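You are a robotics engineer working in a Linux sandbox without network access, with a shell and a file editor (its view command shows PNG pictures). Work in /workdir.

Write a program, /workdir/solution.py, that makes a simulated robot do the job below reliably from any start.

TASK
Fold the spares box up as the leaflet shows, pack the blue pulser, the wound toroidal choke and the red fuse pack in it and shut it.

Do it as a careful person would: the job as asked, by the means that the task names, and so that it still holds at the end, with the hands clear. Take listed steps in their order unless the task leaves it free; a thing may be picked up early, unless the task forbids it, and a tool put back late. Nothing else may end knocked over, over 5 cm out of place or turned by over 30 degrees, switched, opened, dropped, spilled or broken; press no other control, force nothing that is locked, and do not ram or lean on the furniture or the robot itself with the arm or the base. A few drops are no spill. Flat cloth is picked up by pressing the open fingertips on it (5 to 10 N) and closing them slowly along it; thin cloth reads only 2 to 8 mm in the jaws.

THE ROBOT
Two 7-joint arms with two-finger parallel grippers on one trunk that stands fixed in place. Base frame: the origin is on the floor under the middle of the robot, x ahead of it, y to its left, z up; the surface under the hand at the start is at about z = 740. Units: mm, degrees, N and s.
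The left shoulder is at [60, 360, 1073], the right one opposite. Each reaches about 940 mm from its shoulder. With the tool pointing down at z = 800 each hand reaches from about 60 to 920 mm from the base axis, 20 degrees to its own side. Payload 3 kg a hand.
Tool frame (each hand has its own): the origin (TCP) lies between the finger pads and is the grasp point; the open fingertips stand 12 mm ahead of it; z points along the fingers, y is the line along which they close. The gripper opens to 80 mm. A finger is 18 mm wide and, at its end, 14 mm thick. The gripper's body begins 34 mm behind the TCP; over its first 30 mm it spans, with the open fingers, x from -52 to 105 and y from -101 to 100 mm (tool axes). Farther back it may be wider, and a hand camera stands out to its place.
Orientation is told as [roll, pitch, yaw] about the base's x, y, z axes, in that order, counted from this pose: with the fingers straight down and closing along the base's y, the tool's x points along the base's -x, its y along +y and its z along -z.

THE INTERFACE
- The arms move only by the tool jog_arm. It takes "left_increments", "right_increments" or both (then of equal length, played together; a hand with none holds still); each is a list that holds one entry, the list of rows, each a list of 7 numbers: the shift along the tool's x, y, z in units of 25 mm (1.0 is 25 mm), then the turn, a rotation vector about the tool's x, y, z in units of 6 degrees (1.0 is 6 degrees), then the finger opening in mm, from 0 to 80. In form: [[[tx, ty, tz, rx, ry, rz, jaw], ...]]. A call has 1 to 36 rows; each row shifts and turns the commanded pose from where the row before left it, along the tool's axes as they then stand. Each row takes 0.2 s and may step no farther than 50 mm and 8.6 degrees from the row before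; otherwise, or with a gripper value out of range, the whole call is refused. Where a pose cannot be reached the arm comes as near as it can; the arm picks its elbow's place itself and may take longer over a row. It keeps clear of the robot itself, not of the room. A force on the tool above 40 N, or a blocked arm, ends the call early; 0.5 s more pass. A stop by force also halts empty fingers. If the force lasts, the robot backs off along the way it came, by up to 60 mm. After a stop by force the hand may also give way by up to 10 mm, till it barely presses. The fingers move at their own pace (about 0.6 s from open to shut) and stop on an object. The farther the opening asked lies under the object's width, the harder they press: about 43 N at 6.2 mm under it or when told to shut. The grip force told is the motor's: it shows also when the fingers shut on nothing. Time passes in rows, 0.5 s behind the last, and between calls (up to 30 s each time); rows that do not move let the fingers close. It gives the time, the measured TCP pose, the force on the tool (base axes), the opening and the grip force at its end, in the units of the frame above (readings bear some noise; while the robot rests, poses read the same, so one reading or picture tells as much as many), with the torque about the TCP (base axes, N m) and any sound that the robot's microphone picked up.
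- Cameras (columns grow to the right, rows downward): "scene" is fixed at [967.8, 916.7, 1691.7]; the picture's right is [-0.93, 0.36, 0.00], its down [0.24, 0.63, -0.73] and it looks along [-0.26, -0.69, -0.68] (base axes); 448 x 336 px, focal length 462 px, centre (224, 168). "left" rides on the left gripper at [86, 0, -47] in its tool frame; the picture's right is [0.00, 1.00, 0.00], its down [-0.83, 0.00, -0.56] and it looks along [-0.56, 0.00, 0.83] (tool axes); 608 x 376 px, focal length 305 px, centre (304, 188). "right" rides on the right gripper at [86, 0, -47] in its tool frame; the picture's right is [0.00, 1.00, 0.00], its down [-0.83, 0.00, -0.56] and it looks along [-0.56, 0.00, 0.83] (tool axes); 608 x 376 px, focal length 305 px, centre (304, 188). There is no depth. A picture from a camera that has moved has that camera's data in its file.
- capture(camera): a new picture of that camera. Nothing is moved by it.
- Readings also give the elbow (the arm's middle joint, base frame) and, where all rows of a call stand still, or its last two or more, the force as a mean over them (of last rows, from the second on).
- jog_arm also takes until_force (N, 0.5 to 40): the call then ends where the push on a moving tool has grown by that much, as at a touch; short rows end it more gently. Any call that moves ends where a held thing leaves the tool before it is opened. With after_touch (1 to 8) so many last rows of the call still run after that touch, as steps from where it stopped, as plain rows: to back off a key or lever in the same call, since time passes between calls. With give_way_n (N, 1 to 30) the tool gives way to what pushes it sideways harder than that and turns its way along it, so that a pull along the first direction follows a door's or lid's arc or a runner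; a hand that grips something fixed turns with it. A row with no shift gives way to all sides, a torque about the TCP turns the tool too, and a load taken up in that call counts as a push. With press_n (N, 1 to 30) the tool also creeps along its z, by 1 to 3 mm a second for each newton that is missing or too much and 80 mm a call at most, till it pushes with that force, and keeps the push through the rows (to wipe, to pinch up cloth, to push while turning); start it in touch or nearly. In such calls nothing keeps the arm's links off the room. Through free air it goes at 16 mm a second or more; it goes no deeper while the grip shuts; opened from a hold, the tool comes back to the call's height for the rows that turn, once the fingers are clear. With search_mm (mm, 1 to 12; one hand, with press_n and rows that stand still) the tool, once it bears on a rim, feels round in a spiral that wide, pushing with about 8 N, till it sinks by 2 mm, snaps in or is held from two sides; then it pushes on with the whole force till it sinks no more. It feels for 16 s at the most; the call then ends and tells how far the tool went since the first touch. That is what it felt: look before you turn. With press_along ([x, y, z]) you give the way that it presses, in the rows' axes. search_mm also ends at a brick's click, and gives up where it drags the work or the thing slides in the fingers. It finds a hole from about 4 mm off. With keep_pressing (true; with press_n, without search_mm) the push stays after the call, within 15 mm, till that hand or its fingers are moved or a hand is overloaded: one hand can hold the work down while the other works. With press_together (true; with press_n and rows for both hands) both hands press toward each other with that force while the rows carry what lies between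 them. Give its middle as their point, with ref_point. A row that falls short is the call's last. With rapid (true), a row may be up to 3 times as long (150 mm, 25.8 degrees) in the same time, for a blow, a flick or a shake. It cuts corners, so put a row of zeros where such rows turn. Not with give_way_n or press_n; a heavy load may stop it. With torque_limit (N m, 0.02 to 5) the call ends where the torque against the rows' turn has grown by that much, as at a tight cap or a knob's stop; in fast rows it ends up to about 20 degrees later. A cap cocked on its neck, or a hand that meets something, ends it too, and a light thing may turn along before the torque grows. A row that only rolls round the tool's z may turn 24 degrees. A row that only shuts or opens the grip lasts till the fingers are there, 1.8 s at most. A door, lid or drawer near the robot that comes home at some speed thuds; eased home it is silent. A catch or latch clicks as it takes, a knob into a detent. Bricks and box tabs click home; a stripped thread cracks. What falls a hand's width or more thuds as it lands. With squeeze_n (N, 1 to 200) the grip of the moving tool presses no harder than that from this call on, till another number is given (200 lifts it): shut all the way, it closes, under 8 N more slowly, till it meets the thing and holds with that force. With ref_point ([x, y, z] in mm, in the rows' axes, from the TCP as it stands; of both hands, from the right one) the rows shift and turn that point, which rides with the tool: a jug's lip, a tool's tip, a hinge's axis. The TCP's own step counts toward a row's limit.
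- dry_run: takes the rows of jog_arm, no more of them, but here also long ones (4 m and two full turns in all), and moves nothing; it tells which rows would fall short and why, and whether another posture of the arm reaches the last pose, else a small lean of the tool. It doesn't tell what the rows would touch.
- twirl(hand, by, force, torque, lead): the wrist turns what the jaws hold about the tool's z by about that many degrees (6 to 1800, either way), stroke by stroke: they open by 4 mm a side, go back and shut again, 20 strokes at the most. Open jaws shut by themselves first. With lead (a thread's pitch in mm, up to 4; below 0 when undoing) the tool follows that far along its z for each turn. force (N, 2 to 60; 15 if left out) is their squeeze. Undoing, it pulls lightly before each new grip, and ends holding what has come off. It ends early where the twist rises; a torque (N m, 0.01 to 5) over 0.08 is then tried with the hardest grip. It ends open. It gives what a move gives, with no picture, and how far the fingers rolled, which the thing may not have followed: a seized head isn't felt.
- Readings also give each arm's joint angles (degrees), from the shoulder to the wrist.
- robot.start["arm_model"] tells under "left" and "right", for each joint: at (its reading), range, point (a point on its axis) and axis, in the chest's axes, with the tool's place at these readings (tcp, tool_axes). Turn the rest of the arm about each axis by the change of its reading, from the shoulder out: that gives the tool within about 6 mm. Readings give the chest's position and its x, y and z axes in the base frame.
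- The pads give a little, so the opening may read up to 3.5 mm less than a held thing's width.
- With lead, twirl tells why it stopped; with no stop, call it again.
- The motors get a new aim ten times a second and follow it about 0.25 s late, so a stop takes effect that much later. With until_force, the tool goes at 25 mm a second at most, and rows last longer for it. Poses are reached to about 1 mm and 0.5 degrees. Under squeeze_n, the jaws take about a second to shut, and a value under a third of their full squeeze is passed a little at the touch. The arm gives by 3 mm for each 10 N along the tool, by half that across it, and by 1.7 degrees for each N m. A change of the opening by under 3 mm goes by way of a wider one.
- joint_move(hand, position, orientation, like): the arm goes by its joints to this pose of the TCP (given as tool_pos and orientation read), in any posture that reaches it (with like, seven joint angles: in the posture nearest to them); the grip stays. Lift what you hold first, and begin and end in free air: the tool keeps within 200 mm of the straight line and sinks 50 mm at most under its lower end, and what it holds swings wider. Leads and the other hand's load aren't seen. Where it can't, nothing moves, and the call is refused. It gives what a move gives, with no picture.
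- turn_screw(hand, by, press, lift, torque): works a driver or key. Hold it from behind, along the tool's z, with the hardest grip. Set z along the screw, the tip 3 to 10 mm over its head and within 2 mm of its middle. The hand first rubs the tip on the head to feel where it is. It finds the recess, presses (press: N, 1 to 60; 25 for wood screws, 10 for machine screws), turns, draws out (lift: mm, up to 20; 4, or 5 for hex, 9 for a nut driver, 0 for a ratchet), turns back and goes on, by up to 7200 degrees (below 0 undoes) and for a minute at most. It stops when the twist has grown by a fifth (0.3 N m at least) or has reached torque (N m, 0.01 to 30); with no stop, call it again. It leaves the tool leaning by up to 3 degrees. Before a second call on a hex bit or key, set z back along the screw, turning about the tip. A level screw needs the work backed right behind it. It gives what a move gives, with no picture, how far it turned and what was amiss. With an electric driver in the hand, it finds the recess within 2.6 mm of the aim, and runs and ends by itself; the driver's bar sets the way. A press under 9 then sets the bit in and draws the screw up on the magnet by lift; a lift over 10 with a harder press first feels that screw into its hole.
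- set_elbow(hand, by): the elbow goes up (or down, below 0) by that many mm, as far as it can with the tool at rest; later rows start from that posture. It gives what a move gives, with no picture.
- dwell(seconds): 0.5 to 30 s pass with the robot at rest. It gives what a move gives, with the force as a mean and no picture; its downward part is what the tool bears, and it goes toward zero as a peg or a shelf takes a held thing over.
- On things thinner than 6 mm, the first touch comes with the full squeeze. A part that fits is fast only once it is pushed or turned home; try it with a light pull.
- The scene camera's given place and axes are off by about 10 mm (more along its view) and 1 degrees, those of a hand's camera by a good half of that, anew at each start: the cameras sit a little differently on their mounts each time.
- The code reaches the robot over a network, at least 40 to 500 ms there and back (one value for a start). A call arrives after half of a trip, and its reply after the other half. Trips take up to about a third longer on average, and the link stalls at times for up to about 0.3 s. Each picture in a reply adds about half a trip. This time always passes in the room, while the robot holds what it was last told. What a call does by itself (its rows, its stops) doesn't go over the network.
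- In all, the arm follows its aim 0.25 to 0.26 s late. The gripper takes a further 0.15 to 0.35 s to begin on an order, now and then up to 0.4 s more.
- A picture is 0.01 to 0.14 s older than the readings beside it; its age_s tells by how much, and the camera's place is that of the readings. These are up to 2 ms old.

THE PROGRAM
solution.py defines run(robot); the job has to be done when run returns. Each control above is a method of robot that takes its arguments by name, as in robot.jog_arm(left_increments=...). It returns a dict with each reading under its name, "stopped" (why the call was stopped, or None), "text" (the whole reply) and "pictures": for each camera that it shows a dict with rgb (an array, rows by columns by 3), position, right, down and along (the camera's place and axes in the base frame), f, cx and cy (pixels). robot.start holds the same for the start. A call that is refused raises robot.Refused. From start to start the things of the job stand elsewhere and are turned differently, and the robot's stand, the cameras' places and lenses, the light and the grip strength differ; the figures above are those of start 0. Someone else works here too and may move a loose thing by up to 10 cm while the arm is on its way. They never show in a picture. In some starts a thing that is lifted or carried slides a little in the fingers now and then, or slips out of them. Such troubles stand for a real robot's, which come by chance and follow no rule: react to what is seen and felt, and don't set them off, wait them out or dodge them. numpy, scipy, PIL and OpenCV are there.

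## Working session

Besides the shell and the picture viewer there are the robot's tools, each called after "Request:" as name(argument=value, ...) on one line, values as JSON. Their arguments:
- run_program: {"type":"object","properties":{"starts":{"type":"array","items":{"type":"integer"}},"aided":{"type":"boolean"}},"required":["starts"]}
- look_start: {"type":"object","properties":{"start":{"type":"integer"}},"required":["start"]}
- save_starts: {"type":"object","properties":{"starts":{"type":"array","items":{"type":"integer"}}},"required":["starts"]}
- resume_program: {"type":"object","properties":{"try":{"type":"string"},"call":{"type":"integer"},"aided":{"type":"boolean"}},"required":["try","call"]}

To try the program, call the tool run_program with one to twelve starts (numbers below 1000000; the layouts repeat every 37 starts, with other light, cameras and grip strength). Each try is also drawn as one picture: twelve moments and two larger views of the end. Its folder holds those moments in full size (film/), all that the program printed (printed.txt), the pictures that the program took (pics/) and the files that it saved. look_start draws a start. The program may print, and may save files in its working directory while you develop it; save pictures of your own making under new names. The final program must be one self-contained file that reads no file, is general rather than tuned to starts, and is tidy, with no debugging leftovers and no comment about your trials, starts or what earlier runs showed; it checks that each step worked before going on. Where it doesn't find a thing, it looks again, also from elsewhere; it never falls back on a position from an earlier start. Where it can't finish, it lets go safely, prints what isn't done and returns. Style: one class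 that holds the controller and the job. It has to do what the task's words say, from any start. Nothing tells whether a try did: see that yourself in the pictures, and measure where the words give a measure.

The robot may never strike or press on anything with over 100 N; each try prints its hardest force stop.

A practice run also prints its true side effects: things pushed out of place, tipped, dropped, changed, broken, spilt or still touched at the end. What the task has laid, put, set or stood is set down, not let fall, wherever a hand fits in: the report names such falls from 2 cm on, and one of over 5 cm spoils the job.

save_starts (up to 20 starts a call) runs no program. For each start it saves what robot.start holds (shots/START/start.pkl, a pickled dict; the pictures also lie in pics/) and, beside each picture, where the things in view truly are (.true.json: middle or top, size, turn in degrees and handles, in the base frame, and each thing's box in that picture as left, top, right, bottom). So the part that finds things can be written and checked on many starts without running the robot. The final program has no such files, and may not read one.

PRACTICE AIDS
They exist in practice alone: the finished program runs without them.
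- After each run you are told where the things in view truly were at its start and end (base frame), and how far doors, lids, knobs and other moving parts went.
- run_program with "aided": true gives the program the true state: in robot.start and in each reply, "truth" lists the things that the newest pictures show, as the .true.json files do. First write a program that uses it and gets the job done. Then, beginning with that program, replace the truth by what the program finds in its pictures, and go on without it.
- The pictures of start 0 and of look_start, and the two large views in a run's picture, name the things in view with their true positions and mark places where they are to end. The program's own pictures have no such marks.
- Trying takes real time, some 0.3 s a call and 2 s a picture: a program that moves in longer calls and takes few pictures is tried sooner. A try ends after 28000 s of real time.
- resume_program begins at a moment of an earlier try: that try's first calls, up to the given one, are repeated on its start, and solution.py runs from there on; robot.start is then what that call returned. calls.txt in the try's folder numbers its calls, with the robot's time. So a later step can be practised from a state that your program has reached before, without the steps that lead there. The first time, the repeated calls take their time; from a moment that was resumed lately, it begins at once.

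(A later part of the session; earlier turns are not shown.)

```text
truly, at the start (base frame, mm): spares box middle [417.0, -20.0, 741.0], turned -66.0 degrees; blue pulser middle [828.0, -119.0, 750.0], turned 31.0 degrees; spares box inside top [419.0, -20.0, 743.0], turned -66.0 degrees; wound toroidal choke middle [608.0, -153.0, 750.0], turned -55.0 degrees; red fuse pack middle [461.0, -198.0, 750.0], turned -124.0 degrees; spares box left lid wing middle [566.0, 150.0, 741.0], turned to 0.0 degrees (shut 90.0, open 0.0); spares box lid flap middle [687.0, 99.0, 741.0], turned to 0.0 degrees (shut 90.0, open 0.0); spares box lid middle [601.0, 61.0, 741.0], turned to -0.0 degrees (shut 90.0, open 0.0); leaflet middle [547.0, -369.0, 873.0], turned -173.0 degrees; spares box left back ear middle [469.0, 118.0, 741.0], turned to 0.0 degrees (shut 90.0, open 0.0); spares box back wall middle [512.0, 21.0, 741.0], turned to -0.0 degrees (shut 90.0, open 0.0); spares box right lid wing middle [643.0, -25.0, 741.0], turned to 0.0 degrees (shut 90.0, open 0.0); spares box right back ear middle [554.0, -75.0, 741.0], turned to 0.0 degrees (shut 90.0, open 0.0); spares box left side middle [375.0, 76.0, 741.0], turned to 0.0 degrees (shut 90.0, open 0.0); spares box right side middle [460.0, -117.0, 741.0], turned to -0.0 degrees (shut 90.0, open 0.0); spares box right front ear middle [364.0, -159.0, 741.0], turned to -0.0 degrees (shut 90.0, open 0.0)
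truly, at the end (base frame, mm): spares box wall top middle [362.0, -67.0, 790.0], turned to 82.1 degrees (shut 90.0, open 0.0); spares box lid middle [436.0, -29.0, 790.0], turned to 92.3 degrees (shut 90.0, open 0.0); spares box lid flap middle [370.0, -63.0, 771.0], turned to 87.3 degrees (shut 90.0, open 0.0); spares box inner wall middle [366.0, -65.0, 767.0], turned to 97.0 degrees (shut 90.0, open 0.0); spares box front wall middle [360.0, -69.0, 766.0], turned to 89.5 degrees (shut 90.0, open 0.0); spares box back wall middle [501.0, 4.0, 766.0], turned to 87.4 degrees (shut 90.0, open 0.0); spares box right lid wing middle [468.0, -96.0, 772.0], turned to 98.8 degrees (shut 90.0, open 0.0); spares box right side middle [467.0, -105.0, 766.0], turned to 90.0 degrees (shut 90.0, open 0.0); spares box left lid wing middle [400.0, 35.0, 772.0], turned to 99.1 degrees (shut 90.0, open 0.0); spares box left side middle [393.0, 40.0, 766.0], turned to 89.3 degrees (shut 90.0, open 0.0); leaflet middle [547.0, -369.0, 873.0], turned -173.0 degrees
truly, parts that move: spares box left lid wing turns from 90 (shut) to 0 (open) degrees: 0 at the start, 0 to 172 on the way, 99.1 at the end; spares box lid flap turns from 90 (shut) to 0 (open) degrees: 0 at the start, 0 to 110.4 on the way, 87.3 at the end; spares box lid turns from 90 (shut) to 0 (open) degrees: -0 at the start, -0.4 to 92.3 on the way, 92.3 at the end; spares box left back ear turns from 90 (shut) to 0 (open) degrees: 0 at the start, -56.9 to 96.7 on the way, 89.4 at the end; spares box back wall turns from 90 (shut) to 0 (open) degrees: -0 at the start, -0.5 to 90.5 on the way, 87.4 at the end; spares box right lid wing turns from 90 (shut) to 0 (open) degrees: 0 at the start, 0 to 172 on the way, 98.8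 at the end; spares box right back ear turns from 90 (shut) to 0 (open) degrees: 0 at the start, -54.1 to 96.6 on the way, 89.4 at the end; spares box left side turns from 90 (shut) to 0 (open) degrees: 0 at the start, 0 to 154.4 on the way, 89.3 at the end

start 513: the program ran to its end; ended at 773 s after 357 calls; force stops 0; side effects: none; picture: runs/171_start513/film.png
truly, at the start (base frame, mm): spares box middle [547.0, 3.0, 741.0], turned -16.0 degrees; blue pulser middle [688.0, -129.0, 750.0], turned -130.0 degrees; spares box inside top [547.0, 4.0, 743.0], turned -16.0 degrees; wound toroidal choke middle [794.0, 117.0, 750.0], turned -22.0 degrees; red fuse pack middle [556.0, -258.0, 750.0], turned 1.0 degrees; spares box left lid wing middle [512.0, 226.0, 741.0], turned to 0.0 degrees (shut 90.0, open 0.0); spares box left back ear middle [474.0, 131.0, 741.0], turned to 0.0 degrees (shut 90.0, open 0.0); spares box lid middle [603.0, 196.0, 741.0], turned to -0.0 degrees (shut 90.0, open 0.0); spares box back wall middle [576.0, 102.0, 741.0], turned to -0.0 degrees (shut 90.0, open 0.0); spares box lid flap middle [629.0, 286.0, 741.0], turned to 0.0 degrees (shut 90.0, open 0.0); spares box left side middle [445.0, 32.0, 741.0], turned to 0.0 degrees (shut 90.0, open 0.0); spares box right lid wing middle [696.0, 172.0, 741.0], turned to 0.0 degrees (shut 90.0, open 0.0); spares box right back ear middle [677.0, 72.0, 741.0], turned to 0.0 degrees (shut 90.0, open 0.0); spares box right side middle [648.0, -27.0, 741.0], turned to -0.0 degrees (shut 90.0, open 0.0); spares box left front ear middle [416.0, -69.0, 741.0], turned to -0.0 degrees (shut 90.0, open 0.0); spares box front wall middle [518.0, -97.0, 741.0], turned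 to -0.0 degrees (shut 90.0, open 0.0)
truly, at the end (base frame, mm): spares box wall top middle [516.0, -149.0, 790.0], turned to 82.0 degrees (shut 90.0, open 0.0); spares box lid middle [542.0, -71.0, 788.0], turned to 93.4 degrees (shut 90.0, open 0.0); spares box inner wall middle [517.0, -146.0, 767.0], turned to 97.1 degrees (shut 90.0, open 0.0); spares box lid flap middle [519.0, -142.0, 766.0], turned to 86.4 degrees (shut 90.0, open 0.0); spares box front wall middle [515.0, -153.0, 766.0], turned to 89.5 degrees (shut 90.0, open 0.0); spares box back wall middle [564.0, -1.0, 766.0], turned to 88.1 degrees (shut 90.0, open 0.0); spares box right lid wing middle [612.0, -96.0, 769.0], turned to 97.4 degrees (shut 90.0, open 0.0); spares box right side middle [617.0, -102.0, 766.0], turned to 89.9 degrees (shut 90.0, open 0.0); spares box left lid wing middle [470.0, -50.0, 769.0], turned to 98.7 degrees (shut 90.0, open 0.0); spares box left side middle [462.0, -52.0, 766.0], turned to 89.4 degrees (shut 90.0, open 0.0); leaflet middle [855.0, -192.0, 873.0], turned -135.0 degrees
truly, parts that move: spares box left lid wing turns from 90 (shut) to 0 (open) degrees: 0 at the start, 0 to 172 on the way, 98.7 at the end; spares box left back ear turns from 90 (shut) to 0 (open) degrees: 0 at the start, -41.7 to 102.6 on the way, 89.4 at the end; spares box lid turns from 90 (shut) to 0 (open) degrees: -0 at the start, -2 to 93.4 on the way, 93.4 at the end; spares box back wall turns from 90 (shut) to 0 (open) degrees: -0 at the start, -3 to 90.5 on the way, 88.1 at the end; spares box lid flap turns from 90 (shut) to 0 (open) degrees: 0 at the start, 0 to 112.7 on the way, 86.4 at the end; spares box left side turns from 90 (shut) to 0 (open) degrees: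 0 at the start, 0 to 150.3 on the way, 89.4 at the end; spares box right lid wing turns from 90 (shut) to 0 (open) degrees: 0 at the start, 0 to 170 on the way, 97.4 at the end; spares box right back ear turns from 90 (shut) to 0 (open) degrees: 0 at the start, -34.9 to 99.7 on the way, 89.5 at the end

start 514: the program ran to its end; ended at 650 s after 291 calls; force stops 2, the hardest at 40 N; side effects: none; picture: runs/171_start514/film.png
truly, at the start (base frame, mm): spares box middle [404.0, 2.0, 741.0], turned -67.0 degrees; blue pulser middle [835.0, -155.0, 750.0], turned 126.0 degrees; spares box inside top [405.0, 3.0, 743.0], turned -67.0 degrees; wound toroidal choke middle [612.0, -149.0, 750.0], turned -85.0 degrees; red fuse pack middle [521.0, -192.0, 750.0], turned -15.0 degrees; leaflet middle [648.0, -357.0, 873.0], turned -178.0 degrees; spares box back wall middle [499.0, 42.0, 741.0], turned to -0.0 degrees (shut 90.0, open 0.0); spares box left back ear middle [457.0, 139.0, 741.0], turned to 0.0 degrees (shut 90.0, open 0.0); spares box lid middle [589.0, 81.0, 741.0], turned to -0.0 degrees (shut 90.0, open 0.0); spares box left side middle [362.0, 99.0, 741.0], turned to 0.0 degrees (shut 90.0, open 0.0); spares box left lid wing middle [554.0, 170.0, 741.0], turned to 0.0 degrees (shut 90.0, open 0.0); spares box right back ear middle [540.0, -55.0, 741.0], turned to 0.0 degrees (shut 90.0, open 0.0); spares box right lid wing middle [629.0, -6.0, 741.0], turned to 0.0 degrees (shut 90.0, open 0.0); spares box right side middle [445.0, -95.0, 741.0], turned to -0.0 degrees (shut 90.0, open 0.0); spares box lid flap middle [675.0, 118.0, 741.0], turned to 0.0 degrees (shut 90.0, open 0.0); spares box front wall middle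 [309.0, -39.0, 741.0], turned to -0.0 degrees (shut 90.0, open 0.0)
truly, at the end (base frame, mm): spares box wall top middle [345.0, -32.0, 790.0], turned to 85.0 degrees (shut 90.0, open 0.0); spares box lid middle [418.0, 4.0, 788.0], turned to 92.1 degrees (shut 90.0, open 0.0); spares box lid flap middle [352.0, -29.0, 768.0], turned to 87.8 degrees (shut 90.0, open 0.0); spares box inner wall middle [348.0, -31.0, 766.0], turned to 94.1 degrees (shut 90.0, open 0.0); spares box front wall middle [342.0, -34.0, 766.0], turned to 89.4 degrees (shut 90.0, open 0.0); spares box back wall middle [484.0, 36.0, 766.0], turned to 88.6 degrees (shut 90.0, open 0.0); spares box right lid wing middle [449.0, -64.0, 770.0], turned to 98.6 degrees (shut 90.0, open 0.0); spares box right side middle [449.0, -71.0, 766.0], turned to 91.6 degrees (shut 90.0, open 0.0); spares box left lid wing middle [383.0, 69.0, 770.0], turned to 98.5 degrees (shut 90.0, open 0.0); spares box left side middle [377.0, 75.0, 766.0], turned to 89.3 degrees (shut 90.0, open 0.0); leaflet middle [648.0, -357.0, 873.0], turned -178.0 degrees; small toroid middle [922.0, 45.0, 757.0], turned 180.0 degrees
truly, parts that move: spares box back wall turns from 90 (shut) to 0 (open) degrees: -0 at the start, -1.1 to 90.5 on the way, 88.6 at the end; spares box left back ear turns from 90 (shut) to 0 (open) degrees: 0 at the start, -55.4 to 95.3 on the way, 89.5 at the end; spares box lid turns from 90 (shut) to 0 (open) degrees: -0 at the start, -0.7 to 92.1 on the way, 92.1 at the end; spares box left side turns from 90 (shut) to 0 (open) degrees: 0 at the start, 0 to 154 on the way, 89.3 at the end; spares box left lid wing turns from 90 (shut) to 0 (open) degrees: 0 at the start, -0.1 to 172 on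 the way, 98.5 at the end; spares box right back ear turns from 90 (shut) to 0 (open) degrees: 0 at the start, -66.3 to 95.3 on the way, 89.5 at the end; spares box right lid wing turns from 90 (shut) to 0 (open) degrees: 0 at the start, 0 to 172 on the way, 98.6 at the end; spares box right side turns from 90 (shut) to 0 (open) degrees: -0 at the start, -0 to 157.2 on the way, 91.6 at the end

start 515: the program ran to its end; ended at 674 s after 298 calls; force stops 0; side effects: none; picture: runs/171_start515/film.png
truly, at the start (base frame, mm): spares box middle [578.0, 49.0, 741.0], turned -32.0 degrees; blue pulser middle [728.0, -39.0, 750.0], turned -127.0 degrees; spares box inside top [579.0, 50.0, 743.0], turned -32.0 degrees; wound toroidal choke middle [803.0, 18.0, 750.0], turned 108.0 degrees; red fuse pack middle [538.0, -208.0, 750.0], turned -62.0 degrees; spares box inner wall middle [493.0, -84.0, 741.0], turned to 0.0 degrees (shut 90.0, open 0.0); spares box wall top middle [507.0, -61.0, 741.0], turned to -0.0 degrees (shut 90.0, open 0.0); spares box left back ear middle [544.0, 192.0, 741.0], turned to 0.0 degrees (shut 90.0, open 0.0); spares box left side middle [488.0, 106.0, 741.0], turned to 0.0 degrees (shut 90.0, open 0.0); spares box right front ear middle [610.0, -96.0, 741.0], turned to -0.0 degrees (shut 90.0, open 0.0); spares box front wall middle [522.0, -38.0, 741.0], turned to -0.0 degrees (shut 90.0, open 0.0); spares box back wall middle [633.0, 136.0, 741.0], turned to -0.0 degrees (shut 90.0, open 0.0); spares box left lid wing middle [607.0, 273.0, 741.0], turned to 0.0 degrees (shut 90.0, open 0.0); spares box left front ear middle [432.0, 17.0, 741.0], turned to -0.0 degrees (shut 90.0, open 0.0); spares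 box lid middle [686.0, 219.0, 741.0], turned to 0.0 degrees (shut 90.0, open 0.0); spares box right side middle [667.0, -8.0, 741.0], turned to 0.0 degrees (shut 90.0, open 0.0)
truly, at the end (base frame, mm): spares box wall top middle [484.0, -116.0, 790.0], turned to 83.5 degrees (shut 90.0, open 0.0); spares box lid middle [530.0, -46.0, 790.0], turned to 92.3 degrees (shut 90.0, open 0.0); spares box lid flap middle [489.0, -109.0, 771.0], turned to 87.2 degrees (shut 90.0, open 0.0); spares box inner wall middle [486.0, -113.0, 767.0], turned to 95.6 degrees (shut 90.0, open 0.0); spares box front wall middle [483.0, -119.0, 766.0], turned to 89.4 degrees (shut 90.0, open 0.0); spares box back wall middle [570.0, 15.0, 766.0], turned to 87.4 degrees (shut 90.0, open 0.0); spares box right lid wing middle [590.0, -89.0, 772.0], turned to 98.2 degrees (shut 90.0, open 0.0); spares box right side middle [594.0, -97.0, 766.0], turned to 90.2 degrees (shut 90.0, open 0.0); spares box left lid wing middle [466.0, -8.0, 772.0], turned to 98.9 degrees (shut 90.0, open 0.0); spares box left side middle [457.0, -7.0, 766.0], turned to 89.4 degrees (shut 90.0, open 0.0); leaflet middle [841.0, -227.0, 873.0], turned -135.0 degrees
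truly, parts that move: spares box inner wall turns from 90 (shut) to 0 (open) degrees: 0 at the start, 0 to 133.7 on the way, 95.6 at the end; spares box wall top turns from 90 (shut) to 0 (open) degrees: -0 at the start, -0 to 87.4 on the way, 83.5 at the end; spares box left back ear turns from 90 (shut) to 0 (open) degrees: 0 at the start, -45.6 to 95.1 on the way, 89.4 at the end; spares box left side turns from 90 (shut) to 0 (open) degrees: 0 at the start, 0 to 151.3 on the way, 89.4 at the end; spares box right front ear turns from 90 (shut) to 0 (open) degrees: -0 at the start, -31.5 to 90.9 on the way, 89.6 at the end; spares box front wall turns from 90 (shut) to 0 (open) degrees: -0 at the start, -0.2 to 90.7 on the way, 89.4 at the end; spares box back wall turns from 90 (shut) to 0 (open) degrees: -0 at the start, -1.5 to 90.5 on the way, 87.4 at the end; spares box left lid wing turns from 90 (shut) to 0 (open) degrees: 0 at the start, -0.1 to 172 on the way, 98.9 at the end

start 516: the program ran to its end; ended at 567 s after 265 calls; force stops 1, the hardest at 40 N; side effects: none; picture: runs/171_start516/film.png
truly, at the start (base frame, mm): spares box middle [564.0, -86.0, 741.0], turned 68.0 degrees; blue pulser middle [800.0, -240.0, 750.0], turned -124.0 degrees; spares box inside top [562.0, -85.0, 743.0], turned 68.0 degrees; wound toroidal choke middle [384.0, -225.0, 750.0], turned -16.0 degrees; red fuse pack middle [494.0, -259.0, 750.0], turned 123.0 degrees; leaflet middle [556.0, -417.0, 873.0], turned -176.0 degrees; spares box right back ear middle [509.0, 51.0, 741.0], turned to 0.0 degrees (shut 90.0, open 0.0); spares box right lid wing middle [411.0, 80.0, 741.0], turned to 0.0 degrees (shut 90.0, open 0.0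); spares box back wall middle [468.0, -47.0, 741.0], turned to -0.0 degrees (shut 90.0, open 0.0); spares box lid middle [378.0, -9.0, 741.0], turned to 0.0 degrees (shut 90.0, open 0.0); spares box left front ear middle [621.0, -224.0, 741.0], turned to -0.0 degrees (shut 90.0, open 0.0); spares box right side middle [604.0, 12.0, 741.0], turned to 0.0 degrees (shut 90.0, open 0.0); spares box left side middle [523.0, -184.0, 741.0], turned to -0.0 degrees (shut 90.0, open 0.0); spares box lid flap middle [291.0, 26.0, 741.0], turned to -0.0 degrees (shut 90.0, open 0.0); spares box left back ear middle [429.0, -144.0, 741.0], turned to 0.0 degrees (shut 90.0, open 0.0); spares box left lid wing middle [338.0, -96.0, 741.0], turned to 0.0 degrees (shut 90.0, open 0.0)
truly, at the end (base frame, mm): spares box wall top middle [716.0, -159.0, 790.0], turned to 85.2 degrees (shut 90.0, open 0.0); spares box lid middle [642.0, -121.0, 787.0], turned to 94.6 degrees (shut 90.0, open 0.0); spares box inner wall middle [713.0, -157.0, 766.0], turned to 93.9 degrees (shut 90.0, open 0.0); spares box front wall middle [719.0, -160.0, 766.0], turned to 89.4 degrees (shut 90.0, open 0.0); spares box lid flap middle [709.0, -155.0, 764.0], turned to 85.1 degrees (shut 90.0, open 0.0); spares box back wall middle [577.0, -87.0, 766.0], turned to 87.6 degrees (shut 90.0, open 0.0); spares box left lid wing middle [610.0, -188.0, 768.0], turned to 98.5 degrees (shut 90.0, open 0.0); spares box left side middle [611.0, -197.0, 766.0], turned to 89.7 degrees (shut 90.0, open 0.0); spares box right lid wing middle [678.0, -56.0, 768.0], turned to 99.0 degrees (shut 90.0, open 0.0); spares box right side middle [686.0, -51.0, 766.0], turned to 89.6 degrees (shut 90.0, open 0.0); leaflet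 middle [556.0, -417.0, 873.0], turned -176.0 degrees; small toroid middle [972.0, -5.0, 757.0], turned 180.0 degrees; strike ring middle [1040.0, -170.0, 755.0], turned 180.0 degrees; ring rest middle [1040.0, -170.0, 745.0], turned 180.0 degrees
truly, parts that move: spares box right back ear turns from 90 (shut) to 0 (open) degrees: 0 at the start, -36.6 to 92.5 on the way, 89.4 at the end; spares box right lid wing turns from 90 (shut) to 0 (open) degrees: 0 at the start, 0 to 172 on the way, 99 at the end; spares box back wall turns from 90 (shut) to 0 (open) degrees: -0 at the start, -1.2 to 90.5 on the way, 87.6 at the end; spares box lid turns from 90 (shut) to 0 (open) degrees: 0 at the start, -0.4 to 94.6 on the way, 94.6 at the end; spares box left front ear turns from 90 (shut) to 0 (open) degrees: -0 at the start, -63.3 to 92.4 on the way, 89.6 at the end; spares box right side turns from 90 (shut) to 0 (open) degrees: 0 at the start, 0 to 149 on the way, 89.6 at the end; spares box left side turns from 90 (shut) to 0 (open) degrees: -0 at the start, -0 to 156.3 on the way, 89.7 at the end; spares box lid flap turns from 90 (shut) to 0 (open) degrees: -0 at the start, -0 to 120.6 on the way, 85.1 at the end

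start 517: the program ran to its end; ended at 665 s after 292 calls; force stops 0; side effects: none; picture: runs/171_start517/film.png
truly, at the start (base frame, mm): spares box middle [588.0, 109.0, 741.0], turned -45.0 degrees; blue pulser middle [876.0, 24.0, 750.0], turned 69.0 degrees; spares box inside top [589.0, 110.0, 743.0], turned -45.0 degrees; wound toroidal choke middle [732.0, -69.0, 750.0], turned 166.0 degrees; red fuse pack middle [619.0, -121.0, 750.0], turned 176.0 degrees; spares box left back ear middle [585.0, 256.0, 741.0], turned to 0.0 degrees (shut 90.0, open 0.0); spares box left lid wing middle [664.0, 321.0, 741.0], turned to 0.0 degrees (shut 90.0, open 0.0); spares box back wall middle [660.0, 182.0, 741.0], turned to -0.0 degrees (shut 90.0, open 0.0); spares box lid middle [730.0, 252.0, 741.0], turned to 0.0 degrees (shut 90.0, open 0.0); spares box left side middle [513.0, 183.0, 741.0], turned to 0.0 degrees (shut 90.0, open 0.0); spares box lid flap middle [795.0, 318.0, 741.0], turned to 0.0 degrees (shut 90.0, open 0.0); spares box right back ear middle [735.0, 107.0, 741.0], turned to 0.0 degrees (shut 90.0, open 0.0); spares box right lid wing middle [799.0, 186.0, 741.0], turned to 0.0 degrees (shut 90.0, open 0.0); spares box left front ear middle [439.0, 109.0, 741.0], turned to -0.0 degrees (shut 90.0, open 0.0); spares box right side middle [663.0, 34.0, 741.0], turned to 0.0 degrees (shut 90.0, open 0.0); spares box right front ear middle [588.0, -40.0, 741.0], turned to -0.0 degrees (shut 90.0, open 0.0)
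truly, at the end (base frame, mm): spares box wall top middle [446.0, -39.0, 790.0], turned to 85.6 degrees (shut 90.0, open 0.0); spares box lid middle [504.0, 20.0, 789.0], turned to 92.7 degrees (shut 90.0, open 0.0); spares box lid flap middle [452.0, -33.0, 770.0], turned to 86.9 degrees (shut 90.0, open 0.0); spares box inner wall middle [448.0, -36.0, 766.0], turned to 93.5 degrees (shut 90.0, open 0.0); spares box front wall middle [443.0, -41.0, 766.0], turned to 89.4 degrees (shut 90.0, open 0.0); spares box back wall middle [556.0, 72.0, 766.0], turned to 87.4 degrees (shut 90.0, open 0.0); spares box right lid wing middle [557.0, -37.0, 771.0], turned to 87.8 degrees (shut 90.0, open 0.0); spares box right side middle [557.0, -43.0, 766.0], turned to 89.7 degrees (shut 90.0, open 0.0); spares box left lid wing middle [449.0, 70.0, 771.0], turned to 98.5 degrees (shut 90.0, open 0.0); spares box left side middle [441.0, 73.0, 766.0], turned to 89.3 degrees (shut 90.0, open 0.0); small toroid middle [836.0, 408.0, 757.0], turned -138.0 degrees
truly, parts that move: spares box left back ear turns from 90 (shut) to 0 (open) degrees: 0 at the start, -46.2 to 95.3 on the way, 89.4 at the end; spares box left lid wing turns from 90 (shut) to 0 (open) degrees: 0 at the start, 0 to 172 on the way, 98.5 at the end; spares box back wall turns from 90 (shut) to 0 (open) degrees: -0 at the start, -1.3 to 90.5 on the way, 87.4 at the end; spares box lid turns from 90 (shut) to 0 (open) degrees: 0 at the start, -0.5 to 92.7 on the way, 92.7 at the end; spares box left side turns from 90 (shut) to 0 (open) degrees: 0 at the start, 0 to 151.4 on the way, 89.3 at the end; spares box lid flap turns from 90 (shut) to 0 (open) degrees: 0 at the start, -0.1 to 112.7 on the way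, 86.9 at the end; spares box right back ear turns from 90 (shut) to 0 (open) degrees: 0 at the start, -66.4 to 97.4 on the way, 89.4 at the end; spares box right lid wing turns from 90 (shut) to 0 (open) degrees: 0 at the start, 0 to 172 on the way, 87.8 at the end
fetching the blue pulser: the grasp missed
```

```bash
cd /workdir && for d in runs/171_*; do echo "$d: $(cat $d/printed.txt | tr '\n' '|')"; done; grep -n -i "left the tool" runs/171_start505/calls.txt; sed -n '215,262p' runs/171_start505/calls.txt | cut -c1-170; ls runs/171_start505/pics | grep png | tail -24
```

```text
runs/171_start504: 
runs/171_start505: packing the wound toroidal choke: stopped in row 7 (right hand): the held thing left the tool|
runs/171_start507: 
runs/171_start508: 
runs/171_start510: 
runs/171_start511: 
runs/171_start512: 
runs/171_start513: 
runs/171_start514: 
runs/171_start515: 
runs/171_start516: 
runs/171_start517: fetching the blue pulser: the grasp missed|
215 512.2 s capture
216 512.3 s capture
217 517.2 s jog_arm
218 518.8 s joint_move
219 520.1 s jog_arm
220 520.2 s capture
221 521.6 s jog_arm
222 522.8 s jog_arm
223 524.6 s jog_arm
224 526.4 s jog_arm
225 529.5 s jog_arm
226 531.1 s jog_arm
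227 533.0 s jog_arm
228 535.0 s jog_arm
229 536.3 s jog_arm
230 538.1 s jog_arm
231 539.7 s jog_arm
232 539.8 s capture
233 539.9 s capture
234 540.0 s capture
235 544.8 s jog_arm
236 545.9 s jog_arm
237 546.0 s capture
238 547.4 s jog_arm
239 548.6 s jog_arm
240 550.4 s jog_arm
241 552.2 s jog_arm
242 555.3 s jog_arm
243 556.9 s jog_arm
244 558.9 s jog_arm
245 561.3 s jog_arm
246 561.4 s capture
247 562.9 s jog_arm
248 562.9 s capture
249 563.0 s capture
250 563.2 s capture
251 570.4 s jog_arm
252 572.3 s jog_arm
253 574.1 s jog_arm
254 578.1 s jog_arm
255 580.1 s jog_arm
256 581.8 s jog_arm
257 583.8 s jog_arm
258 585.6 s jog_arm
259 586.8 s jog_arm
260 589.6 s jog_arm
261 590.7 s jog_arm
262 596.4 s jog_arm
205_left.png
215_left.png
217_left.png
218_right.png
229_left.png
230_right.png
231_scene.png
242_right.png
252_right.png
254_left.png
255_right.png
256_scene.png
260_right.png
273_left.png
274_right.png
275_scene.png
278_right.png
287_right.png
289_left.png
290_right.png
291_scene.png
308_left.png
309_right.png
310_scene.png
```

View /workdir/runs/171_start517/film.png

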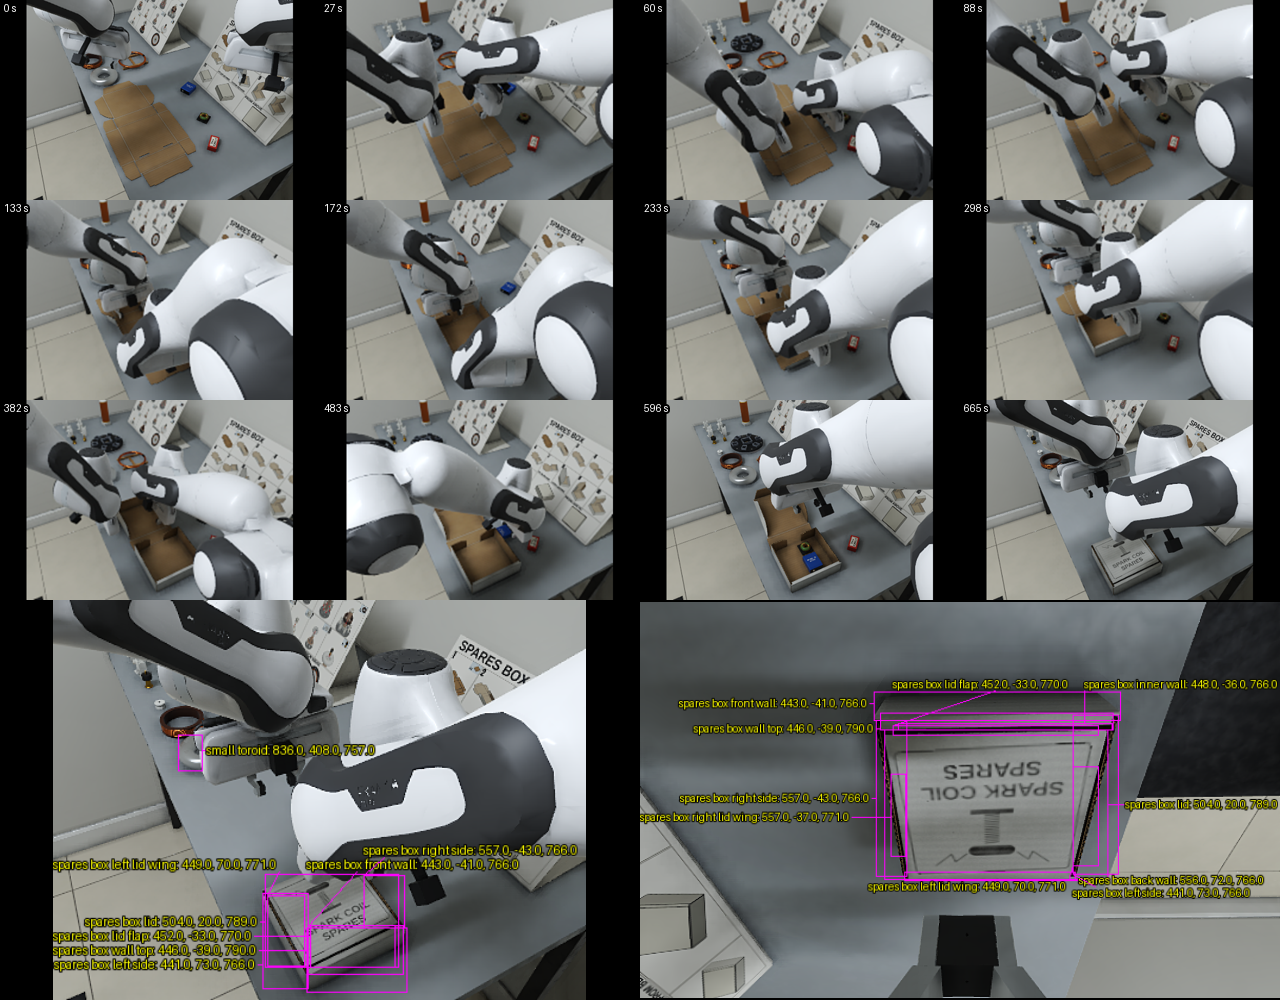

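```bash
cd /workdir && cat dev/V | head -30; dev/V 171_start505 0.7 3 256 260 273 274 275 287 289 290 291; grep -n "def pack" -A75 solution.py | head -220
```

```text
#!/usr/bin/env python3
"""V run scale cols names...: sheet of a run's pictures -> pics/a.png"""
import sys,glob
from PIL import Image, ImageDraw
run=sorted(glob.glob('/workdir/runs/'+sys.argv[1]+'*'))[0]; sc=float(sys.argv[2]); cols=int(sys.argv[3]); N=sys.argv[4:]
w,h=int(608*sc),int(300*sc); W=Image.new('RGB',(w*min(cols,len(N)),h*((len(N)+cols-1)//cols)))
for i,n in enumerate(N):
    f=glob.glob(f'{run}/pics/{int(n):03d}_*.png')[0]; im=Image.open(f).convert('RGB')
    if 'scene' not in f: im=im.crop((0,0,608,300))
    im=im.resize((int(im.width*h/im.height),h),Image.LANCZOS); ImageDraw.Draw(im).text((3,3),n,fill=(255,0,255)); W.paste(im,(w*(i%cols),h*(i//cols)))
W.save('/workdir/pics/a.png')
1323:    def packed(self, part):
1324-        """Whether a part lies about in its place, out of the way of the lid, its flap and its wings."""
1325-        centre, yaw, size = self.parts[part]
1326-        corners = ((rectangle(centre, yaw, size, TABLE) - self.origin) @ self.box_axes)[:, :2]
1327-        clear = not self.stands(part) and abs(corners[:, 0]).max() < 72 and corners[:, 1].min() > -65
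1328-        return clear and np.linalg.norm(corners.mean(0) - PLACES[part][:2]) < 20
1329-
1330:    def pack(self):
1331-        for part in PARTS.keys() - self.parts.keys():
1332-            self.seek(part)
1333-        for part in PARTS:
1334-            self.step(f'fetching the {part}', lambda: not self.barred_by_lid(part), lambda: self.fetch(part), tries=5)
1335-        self.step('folding the back wall', lambda: self.lid_slope() > 14, self.raise_lid, dict(zip(BACK, (24, 0, 66))))
1336-        for part in 2 * list(PARTS):  # the second round puts back a part that a later one has pushed aside
1337-            self.step(f'packing the {part}', lambda: self.packed(part), lambda: self.put_in(part), tries=6)
1338-
1339-    # ------------------------------------------------------------------ shutting
1340-
1341-    def shut_lid(self):
1342-        """One hand swings the lid over; the other keeps the box from sliding and then tucks the flap in."""
1343-        pusher, tucker, x = self.lid_hand, self.tray_hand, 26
1344-        if self.angle['lid'] < 18:
1345-            rest, wall_up, over = min(self.lid_slope(), 35), 98, 130
1346-            overlaps = (30, 48, 60, 95), (20, 11, 11, 42)  # the dip draws the flap clear of the palm
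1347-            stroke = [(-118, 70), (-97, 70), (-80, 69)]
1348-        else:  # a lid that has sprung open is first pushed at its foot, lest its wings catch on the ears
1349-            rest, wall_up, over = self.lid_slope(), min(90 + self.angle['lid'], 143), 147
1350-            overlaps = (wall_up, over), (143, 42)
1351-            edge = vec(-58, 105) + FLAP_WIDTH * heading(158 + min(self.angle['flap'], 60))
1352-            stroke = [(-122, edge[1] - 9), edge + (8, -10), (edge + (-69, 47)) / 2, (-78, 66)]
1353-
1354-        def on_lid(slope, **more):
1355-            wall = np.interp(slope, (rest, wall_up), (min(rest, self.angle['back wall']), 90))
1356-            lean = np.interp(slope, (28, 55, 130, 158, 170, 178), (12, 22, 22, 31, 31, 22))
1357-            along, overlap = max(slope, 90 - lean), np.interp(slope, *overlaps)
1358-            corner = vec(WALL_Y, CARD / 2) + (TOP_Y - WALL_Y) * heading(wall) + (FLAP_Y - TOP_Y) * heading(slope)
1359-            off = CARD / 2 + FINGER * abs(sin(along + lean))
1360-            return to(-x, *corner - overlap * heading(along) + off * heading(along - 90), ly=lean, **more)
1361-
1362-        def tuck(y, z, n=3):
1363-            return to(x, y - FINGER * cos(18), z - FINGER * sin(18), n=n)
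1364-
1365-        start, to_shoulder = on_lid(rest - 3), unit(((SHOULDER[tucker] - self.origin) @ self.box_axes)[:2] - (x, -100))
1366-        sway = 22 * to_shoulder[0] * max(0, -to_shoulder[1])  # leaning straight toward the shoulder keeps the elbow in
1367-        start['y'] += 12 + FLAP_WIDTH * max(0, cos(rest + 50))
1368-        self.station({pusher: dict(start, az=90, lx=0, jaw=40),
1369-                      tucker: dict(tuck(-100, 30), az=-90, lx=0, ly=0, jaw=0)})
1370-        self.move({pusher: [dict(start, n=6)], tucker: [tuck(-100, 110), dict(tuck(-100, 75), lx=sway, ly=-18)]})
1371-        self.untwist(tucker)
1372-        self.go(tucker, tuck(-100, 30), tuck(-82, 30))
1373-        self.go(pusher, on_lid(rest - 3, n=3), *map(on_lid, np.linspace(rest + 2, wall_up, 14)))
1374-        self.go(pusher, *map(on_lid, np.linspace(wall_up, over, 7)))
1375-        self.go(tucker, tuck(-118, 30), tuck(*stroke[0]))
1376-        self.go(pusher, *map(on_lid, np.linspace(over, 158, 7)))
1377-        self.go(tucker, *(tuck(*point) for point in stroke[1:]))
1378-        for reach in (-62, -56):
1379-            self.go(tucker, tuck(reach, stroke[-1][1]))
1380-            self.move({pusher: [on_lid(166, n=5), on_lid(170, n=4), to(n=2)],
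1381-                       tucker: [tuck(reach, 66, 5), tuck(reach - 7, 65, 4)]})
1382-            if self.force(pusher)[2] + 2 * self.force(tucker)[2] < 6:  # else the flap stands on the front wall
1383-                break
1384-            self.go(pusher, on_lid(158, n=3))
1385-        self.go(tucker, tuck(-100, 66))
1386-        self.go(pusher, on_lid(176, n=3), on_lid(181, n=4), to(n=10), to(z=75, n=3), to(y=130, z=150, ly=8, n=5))
1387-        self.go(tucker, to(y=-95, z=85, lx=sway / 2, ly=-9, n=3))
1388-        self.untwist(tucker)
1389-        self.travel(tucker, to(y=-70, z=130, lx=0, ly=0, n=3))
1390-
1391-    def lid_slope(self):
1392-        return self.angle['back wall'] + self.angle['lid']
1393-
1394-    def is_shut(self):
1395-        return self.lid_slope() > 173 and self.angle['back wall'] > 78
1396-
1397-    def shut(self):
1398-        self.step('shutting the lid', self.is_shut, self.shut_lid, dict(zip(BACK, (89, 92, 87))))
1399-
1400-    # ------------------------------------------------------------------ the job
1401-
1402-    def run(self):
1403-        to_do = {'finding the things': self.find_all, 'folding the tray': self.fold_tray,
1404-                 'folding the lid': self.fold_lid, 'packing the parts': self.pack, 'shutting the box': self.shut}
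1405-        try:
```

View /workdir/pics/a.png

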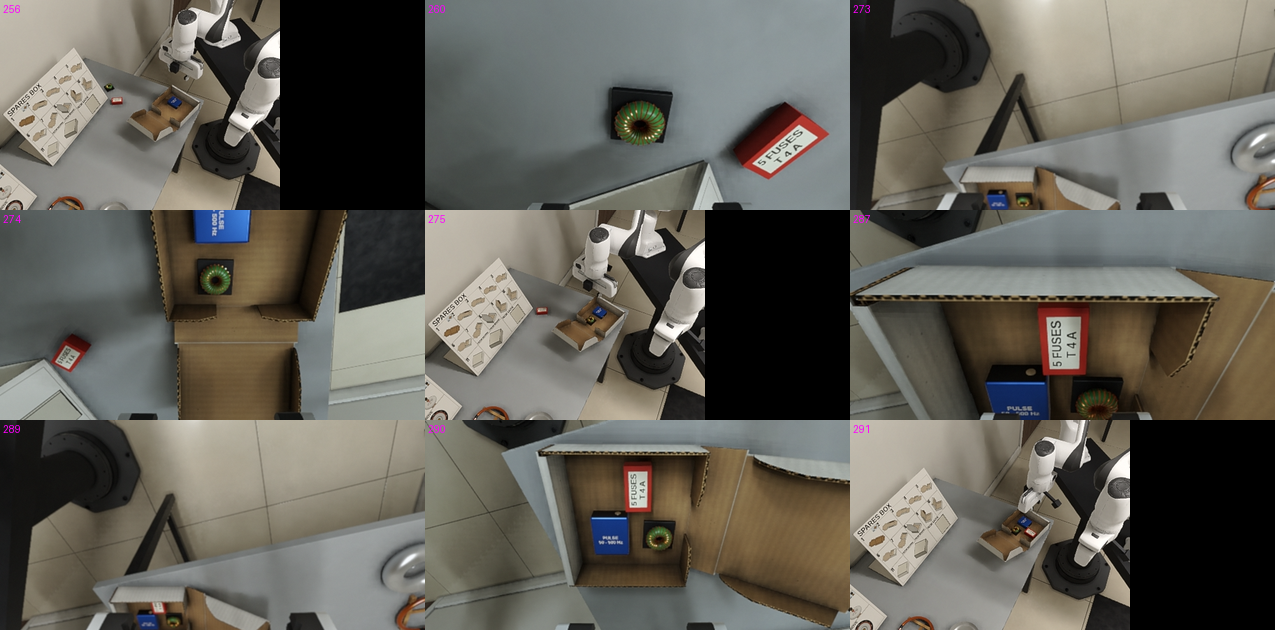

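```bash
cd /workdir && grep -n "    def \|^def \|^class " solution.py | awk -F'def ' '{print $1 $2}' | cut -c1-60 | tr '\n' ';' | cut -c1-5000; echo; sed -n '1180,1322p' solution.py; grep -n "def step" -A32 solution.py
```

```text
91:vec(*values):;95:unit(v):;99:cos(degrees):;103:sin(degrees):;107:heading(degrees):;111:azimuth(v):;115:corner_angle(a, b, opposite):;119:wrap(angle, middle=0.0):;123:ramp(value, nought, one):;127:sample(image, pixels):;132:rotation(rotvec):;136:along_outline(corners, spacing):;146:rectangle(centre, yaw, size, z):;151:whole_blank():;163:edge_samples(outline):;177:lowest(cost, bounds, guess, effort):;182:prepared(camera, picture):;200:coloured_points(part, tilt, eye):;213:shifted(pose, shift):;217:to(x=None, y=None, z=None, **more):;222:class BoxPacker:;223:    __init__(self, robot):;239:    box_axes(self):;243:    tool_axes(pose):;247:    other(hand):;250:    measured(self, hand):;259:    in_box(self, pose):;264:    in_base(self, hand, pose):;269:    over_floor(self, point):;272:    resolve(self, hand, waypoint, before=None):;277:    waypoint(self, pose):;280:    place(self, hand):;283:    force(self, hand):;286:    wrist(self, hand, pose):;291:    stretch(self, hand, pose):;294:    strain(self, hand, poses):;299:    posture(self, hand, pose):;308:    within_reach(self, hand, waypoint):;320:    lid_is_far(self):;323:    share_work(self):;331:    interpolate(self, hand, waypoints, before=None):;341:    increments(self, pose, poses):;351:    jog(self, tracks, **options):;361:    move(self, paths, resumes=2, **options):;395:    go(self, hand, *waypoints, **options):;398:    travel(self, hand, *waypoints):;408:    raise_elbow(self, hand, least, most):;414:    untwist(self, hand):;423:    upward(self, hand):;426:    rise(self):;433:    station(self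, places, height=None):;457:    hold_and_reach(self, worker, start, hold, height=CAR;470:    skim_table(self, hand, dip):;479:    bear_on(self, hand, waypoint_at, away, depth, push):;492:    panel_frames(self, angles):;501:    outlines(self, angles):;504:    look(self, camera):;507:    camera(self, view):;512:    project(self, view, points):;517:    rays(self, view, pixels):;522:    cast(frames, eye, rays):;535:    estimate(self):;538:    assume(self, estimate):;543:    mismatch(self, views):;549:    search(self, views, shift, turn, panels, effort):;555:        cost(values):;563:    edge_points(self):;567:    edge_offsets(self, view, points, blur):;581:    in_sight(self, view, points, margin=3):;586:    refine(self, views, spread, blurs):;595:            across(trial):;611:    find_blank(self, views):;621:    calibrate(self, views):;625:    fit_box(self, views, expected, reaches):;644:    look_from(self, height, lid_place, tray_place):;649:    look_along(self):;653:    look_over(self):;655:        way_in(x, y, z):;663:    find_leaflet(self, views):;669:        best_place(yaw, places, gap):;687:    blobs(self, view, part, tilt):;701:    fit_part(self, view, part, tilt, spot, hull):;709:        mapped(sight):;714:        model(values):;718:        cost(values):;724:        around(guess, reach):;735:    base_yaw(self, view, centre):;737:        square(yaw, side):;740:        contrast(yaw):;746:    find_part(self, part, views, least):;748:        fits(tilts, share):;760:    seek(self, part):;762:        draw_back():;767:        over_box():;770:        toward_robot():;773:        close_by():;786:    locate(self, part, hand):;790:    find_all(self):;807:    survey(self, expected):;821:    step(self, what, done, action, expected=None, tries=;836:    crowding(self, axis):;842:    stagger(self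):;845:    crease(self, panel):;856:        room(y):;862:    lift_edge(self, hand, across, outward, width, angle,;879:    fold_panel(self, panel, bend_to, lean, hold_at, hold;884:        across(distance, z, tilt=0, **more):;888:        under_edge(angle):;892:        on_face(angle, **more):;913:    fold_sides(self):;924:    fold_ear(self, ear, side, end):;928:        at(angle, z):;941:    fold_ears(self):;947:    back_hold(self):;950:    curl_front(self):;954:        across(distance, z, **more):;957:        on_edge(angle):;961:        on_face(angle):;973:    front_slope(self):;976:    raise_front(self):;979:        at(angle):;986:    roll_front(self):;990:        pad(y, z, jaw=60, n=2, lean=16):;1014:    press_tabs(self):;1029:    fold_front(self):;1030:        edge_height():;1040:    slide_needed(self, lid_places, tray_places, most, h;1047:        drawbacks(slide):;1059:    slide_blank(self, distance):;1069:    slide_tray(self, distance):;1077:    bring_in_reach(self, slide, *needs):;1081:    raise_lid(self):;1091:        at(angle, lean, **more):;1110:    fold_flap(self):;1114:    fold_lid(self):;1127:    fold_tray(self):;1137:    obstacles(self, part=None, back_wall=None):;1146:    clearance(self, hand, pose, points):;1160:    cheapest(self, options, points, room):;1172:    plan_grasp(self, part, back_wall):;1197:    plan_carry(self, part, back_wall, hand, grasp, x, y;1215:    park(self, hand):;1222:    backed(self, pose, rise):;1227:    hover(self, hand, pose):;1235:    pick(self, part):;1257:    transfer(self, part, x, y, az, floor):;1270:    let_go(self):;1280:    barred_by_lid(self,

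            skew, az = abs(wrap(4 * turn)) / 4, wrap(yaw + turn, MID_AZIMUTH[hand])
            jaw, twist = min(80, size[0] * abs(sin(turn)) + size[1] * abs(cos(turn)) + 20), abs(az - MID_AZIMUTH[hand])
            for lean, short in ((0, 0), (-10, 0), (10, 0), (20, 0), (30, 0), (40, 0), (42, 10), (45, 21)):
                tip = centre + vec(*-short * heading(az), max(4, 2 + FINGER * abs(sin(lean)), size[2] - 30))
                pose = vec(*tip, az, *-lean * heading(az), jaw)
                above, roll = self.backed(pose, HOVER), abs(self.posture(hand, pose)[6] - MID_ROLL)
                if not self.strain(hand, [pose, above]) and max(twist, roll) < 150:
                    cost = .6 * abs(lean) + .7 * skew + short + twist / 40
                    cost += self.stands(part) * 3 * max(0, 40 - lean * abs(heading(turn)[np.argmin(size[:2])]))
                    cost += 30 * sum(abs(pose - tried)[:4].max() < 10 for tried in self.tried_grasps)
                    cost += (hand == 'left') * (8 + max(0, -centre[1]) / 5)
                    options.append((cost, hand, [shifted(pose, (0, 0, up)) for up in (0, 50, 100)] + [above]))
        if not options:
            raise RuntimeError(f'the {part} is out of reach')
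        cost, hand, poses = self.cheapest(options, self.obstacles(part, back_wall), 10)
        return cost, hand, poses[0]

    def plan_carry(self, part, back_wall, hand, grasp, x, y, az):
        """A low way from a grasp to over a place, as (cost, poses). The hand comes upright on the way."""
        start, options = self.in_box(grasp), []
        low = 84 + np.hypot(*start[4:6]) / 2
        if abs(self.resolve(hand, to(az=az))[3] - MID_AZIMUTH[hand]) > 150:
            az += 180
        for z, turn, (share_x, share_y), out in itertools.product(
                (low, 130, 200), (0, -40, 40, -80, 80), ((.5, .5), (0, .7), (0, .2), (.7, 0)), (0, -30, 30, 70)):
            via = start[:2] + (vec(x, y) - start[:2]) * (share_x, share_y) + (out * np.sign(start[0]), 0)
            pose, poses = vec(*grasp[:2], TABLE + z, *grasp[3:6], 0), []
            midway = to(*via, az=start[3] + turn, lx=start[4] / 2, ly=start[5] / 2)
            for waypoint in (midway, to(x, y, lx=0, ly=0), to(az=az)):
                poses += self.interpolate(hand, [waypoint], pose)
                pose = poses[-1]
            cost = (z - low) / 4 + len(poses) / 8 + abs(out) / 30 + 20 * self.strain(hand, poses)
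            options.append((cost, hand, poses))
        return self.cheapest(options, self.obstacles(part, back_wall), 12)[::2]

    def park(self, hand):
        """Takes a hand away from the other one, then up and out to its own side."""
        back, out = (PARKING[hand] - self.origin) @ self.box_axes
        if np.linalg.norm(self.in_box(self.aim[hand])[:3] - out) > 30:
            aside = to(y=min(0, self.place(hand)[1])) if hand == self.tray_hand else to()
            self.travel(hand, self.upward(hand), aside, to(*back[:2], lx=0, ly=0), to(*back), to(*out))

    def backed(self, pose, rise):
        """The pose drawn back along the tool until it is that much higher."""
        axis = self.tool_axes(pose)[:, 2]
        return shifted(pose, axis * rise / axis[2])

    def hover(self, hand, pose):
        """Takes one hand to a pose by a high way, with the other out of its way."""
        way = []
        self.park(self.other(hand))
        if np.linalg.norm((pose - self.aim[hand])[[0, 1, 3]]) > 25:
            way = [self.within_reach(hand, dict(self.waypoint(end), z=HIGH_Z)) for end in (self.aim[hand], pose)]
        self.travel(hand, *way, dict(self.waypoint(pose), n=3))

    def pick(self, part):
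        """Grips a part, after a look from close by. Returns the hand and its pose."""
        _, hand, grasp = self.plan_grasp(part, self.angle['back wall'])
        for _ in range(4):
            self.hover(hand, self.backed(grasp, HOVER))
            self.locate(part, hand)
            _, hand, grasp = self.plan_grasp(part, self.angle['back wall'])
            if np.linalg.norm((self.backed(grasp, HOVER) - self.aim[hand])[[0, 1, 3]]) < 20:
                break
        self.tried_grasps.append(grasp)
        self.hover(hand, self.backed(grasp, HOVER))
        self.go(hand, dict(self.waypoint(self.backed(grasp, 32)), n=2), to(), resumes=0)
        self.aim[hand][:3] = self.measured(hand)[:3]
        self.jog({hand: self.interpolate(hand, [dict(self.waypoint(grasp), n=4)])}, until_force=5)
        if self.aim[hand][2] > grasp[2] + 4:
            raise InterruptedError('the fingers came down on something')
        self.go(hand, to(jaw=0, n=4), resumes=0)
        if not min(self.parts[part][2][:2]) - 10 < self.reading[hand + '_width'] < grasp[6] - 5:
            raise InterruptedError('the grasp missed')
        self.carrier, self.tried_grasps = hand, []
        return hand, grasp

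    def transfer(self, part, x, y, az, floor):
        """Carries a part to a place and sets it down with a light grip, in which it can settle flat."""
        hand, grasp = self.pick(part)
        width = self.reading[hand + '_width']
        _, poses = self.plan_carry(part, self.angle['back wall'], hand, grasp, x, y, az)
        way = [self.waypoint(pose) for pose in poses]
        self.travel(hand, to(z=way[0]['z'], n=3), *way, to(z=floor + 12 + np.hypot(*grasp[4:6]) / 2, n=3))
        self.parts[part] = self.origin + self.box_axes @ (x, y, floor), *self.parts[part][1:]
        self.go(hand, to(n=2), to(z=floor + 3.5, n=5), squeeze_n=8, resumes=0)
        self.carrier = None
        self.go(hand, to(jaw=min(80, width + 10), n=4), to(z=75, n=4), squeeze_n=200)
        self.locate(part, hand)

    def let_go(self):
        """Opens the hands, after lowering a part that is held until it touches down."""
        for hand in HANDS:
            jaw = max(70, self.aim[hand][6])
            if hand == self.carrier and self.reading[hand + '_width'] > 15:
                self.jog({hand: self.interpolate(hand, [to(z=5, n=12)])}, until_force=3)
                jaw = min(80, self.reading[hand + '_width'] + 16)
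            self.jog({hand: self.interpolate(hand, [to(jaw=jaw, n=4)])}, squeeze_n=200)
        self.carrier = None

    def barred_by_lid(self, part):
        def cost(back_wall):
            grasp_cost, hand, grasp = self.plan_grasp(part, back_wall)
            return grasp_cost + self.plan_carry(part, back_wall, hand, grasp, *PLACES[part])[0]

        return cost(42) > cost(self.angle['back wall']) + 18

    def fetch(self, part):
        """Brings a part beside the box; toward the leaflet, since the table may end on the other side."""
        side = np.sign(self.box_axes[:, 0] @ (self.leaflet.mean(0) - self.origin))
        best, az, obstacles = vec(side * (150 if self.stands(part) else 127), 30), 90 + 90 * side, self.obstacles(part)

        def room(spot):
            pose = self.in_base('right', vec(*spot, 4, az, 0, 0, 0))
            return min(25, self.clearance('right', pose, obstacles)) - np.linalg.norm(spot - best) / 10

        spots = [best + (side * out, along) for out in range(0, 81, 20) for along in range(-110, 41, 10)]
        self.transfer(part, *max(spots, key=room), az, 0)

    def nudge(self, part):
        """Slides a part that lies in the box to its place, with the fingertips on its top."""
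        hand = self.tray_hand
        self.hover(hand, self.in_base(hand, vec(0, 0, 110, -90, 0, 0, 0)))
        self.locate(part, hand)
        centre = self.parts[part][0]
        if self.over_floor(centre) and not self.stands(part):
            self.go(hand, to(*((centre - self.origin) @ self.box_axes)[:2], 70, n=3), to(z=55, n=2))
            self.jog({hand: self.interpolate(hand, [to(z=15, n=26)])}, until_force=2.5)
            self.go(hand, to(z=self.place(hand)[2] - 1.5, n=3), to(*PLACES[part][:2], n=14), to(z=75, n=4))
            self.locate(part, hand)

    def put_in(self, part):
        if self.stands(part):
            self.fetch(part)
        elif self.over_floor(self.parts[part][0]):
            self.nudge(part)
        else:
            self.transfer(part, *PLACES[part], CARD)

    def stands(self, part):
        """Whether a part stands on edge, too tall for the box."""
        return self.parts[part][2][2] > 44

821:    def step(self, what, done, action, expected=None, tries=3):
822-        """Repeats an action, which should leave panels at the expected angles, until the pictures show it done."""
823-        for _ in range(tries):
824-            if done():
825-                return
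826-            try:
827-                action()
828-            except InterruptedError as trouble:
829-                print(f'{what}: {trouble}')
830-                self.let_go()
831-            self.rise()
832-            self.survey(expected or {})
833-        if not done():
834-            raise RuntimeError(f'{what} did not work')
835-
836-    def crowding(self, axis):
837-        """From 0 to 1, how much room to the side the far arm needs when the hands work along the box's x or y."""
838-        in_line = self.box_axes[:2, axis] @ unit(self.origin[:2]) * (-1, 1)[axis]
839-        far_hand = self.lid_hand if in_line > 0 else self.tray_hand
840-        return np.interp(abs(in_line), {'left': (.85, 1), 'right': (.55, .92)}[far_hand], (0, 1))
841-
842-    def stagger(self):
843-        return 15 + 30 * self.crowding(1)
844-
845-    def crease(self, panel):
846-        """Hand, point on the crease, outward azimuth, width and the hand's lean along the crease, to its own side."""
847-        if panel == 'flap':
848-            return self.lid_hand, vec(-15, FLAP_Y), 90, FLAP_WIDTH, vec(-14, 0)
849-        hand, side, az = (self.lid_hand, -1, 180) if 'left' in panel else (self.tray_hand, 1, 0)
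850-        if 'side' in panel:
851-            x, width, spots, best, sway = SIDE_X, SIDE_WIDTH, range(-50, 51, 5), -side * 30 * self.crowding(0), 0
852-        else:
853-            x, width, spots = WING_X, WING_WIDTH, range(190, 236, 5)
```

```bash
cd /workdir && grep -H "left the tool" runs/*/printed.txt runs/*/log.txt 2>/dev/null | grep -i "packing\|fetching" | cut -c1-190 | sed 's/runs\///; s/the held thing left the tool//'
```

```text
149_start461/printed.txt:packing the red fuse pack: stopped in row 3 (right hand): 
159_start468/printed.txt:packing the red fuse pack: stopped in row 12 (right hand): 
169_start481/printed.txt:packing the blue pulser: stopped in row 3 (right hand): 
169_start484/printed.txt:fetching the blue pulser: stopped in row 7 (left hand): 
170_start503/printed.txt:packing the blue pulser: stopped in row 3 (right hand): 
170_start503/printed.txt:packing the wound toroidal choke: stopped in row 1 (right hand): 
171_start505/printed.txt:packing the wound toroidal choke: stopped in row 7 (right hand): 
```

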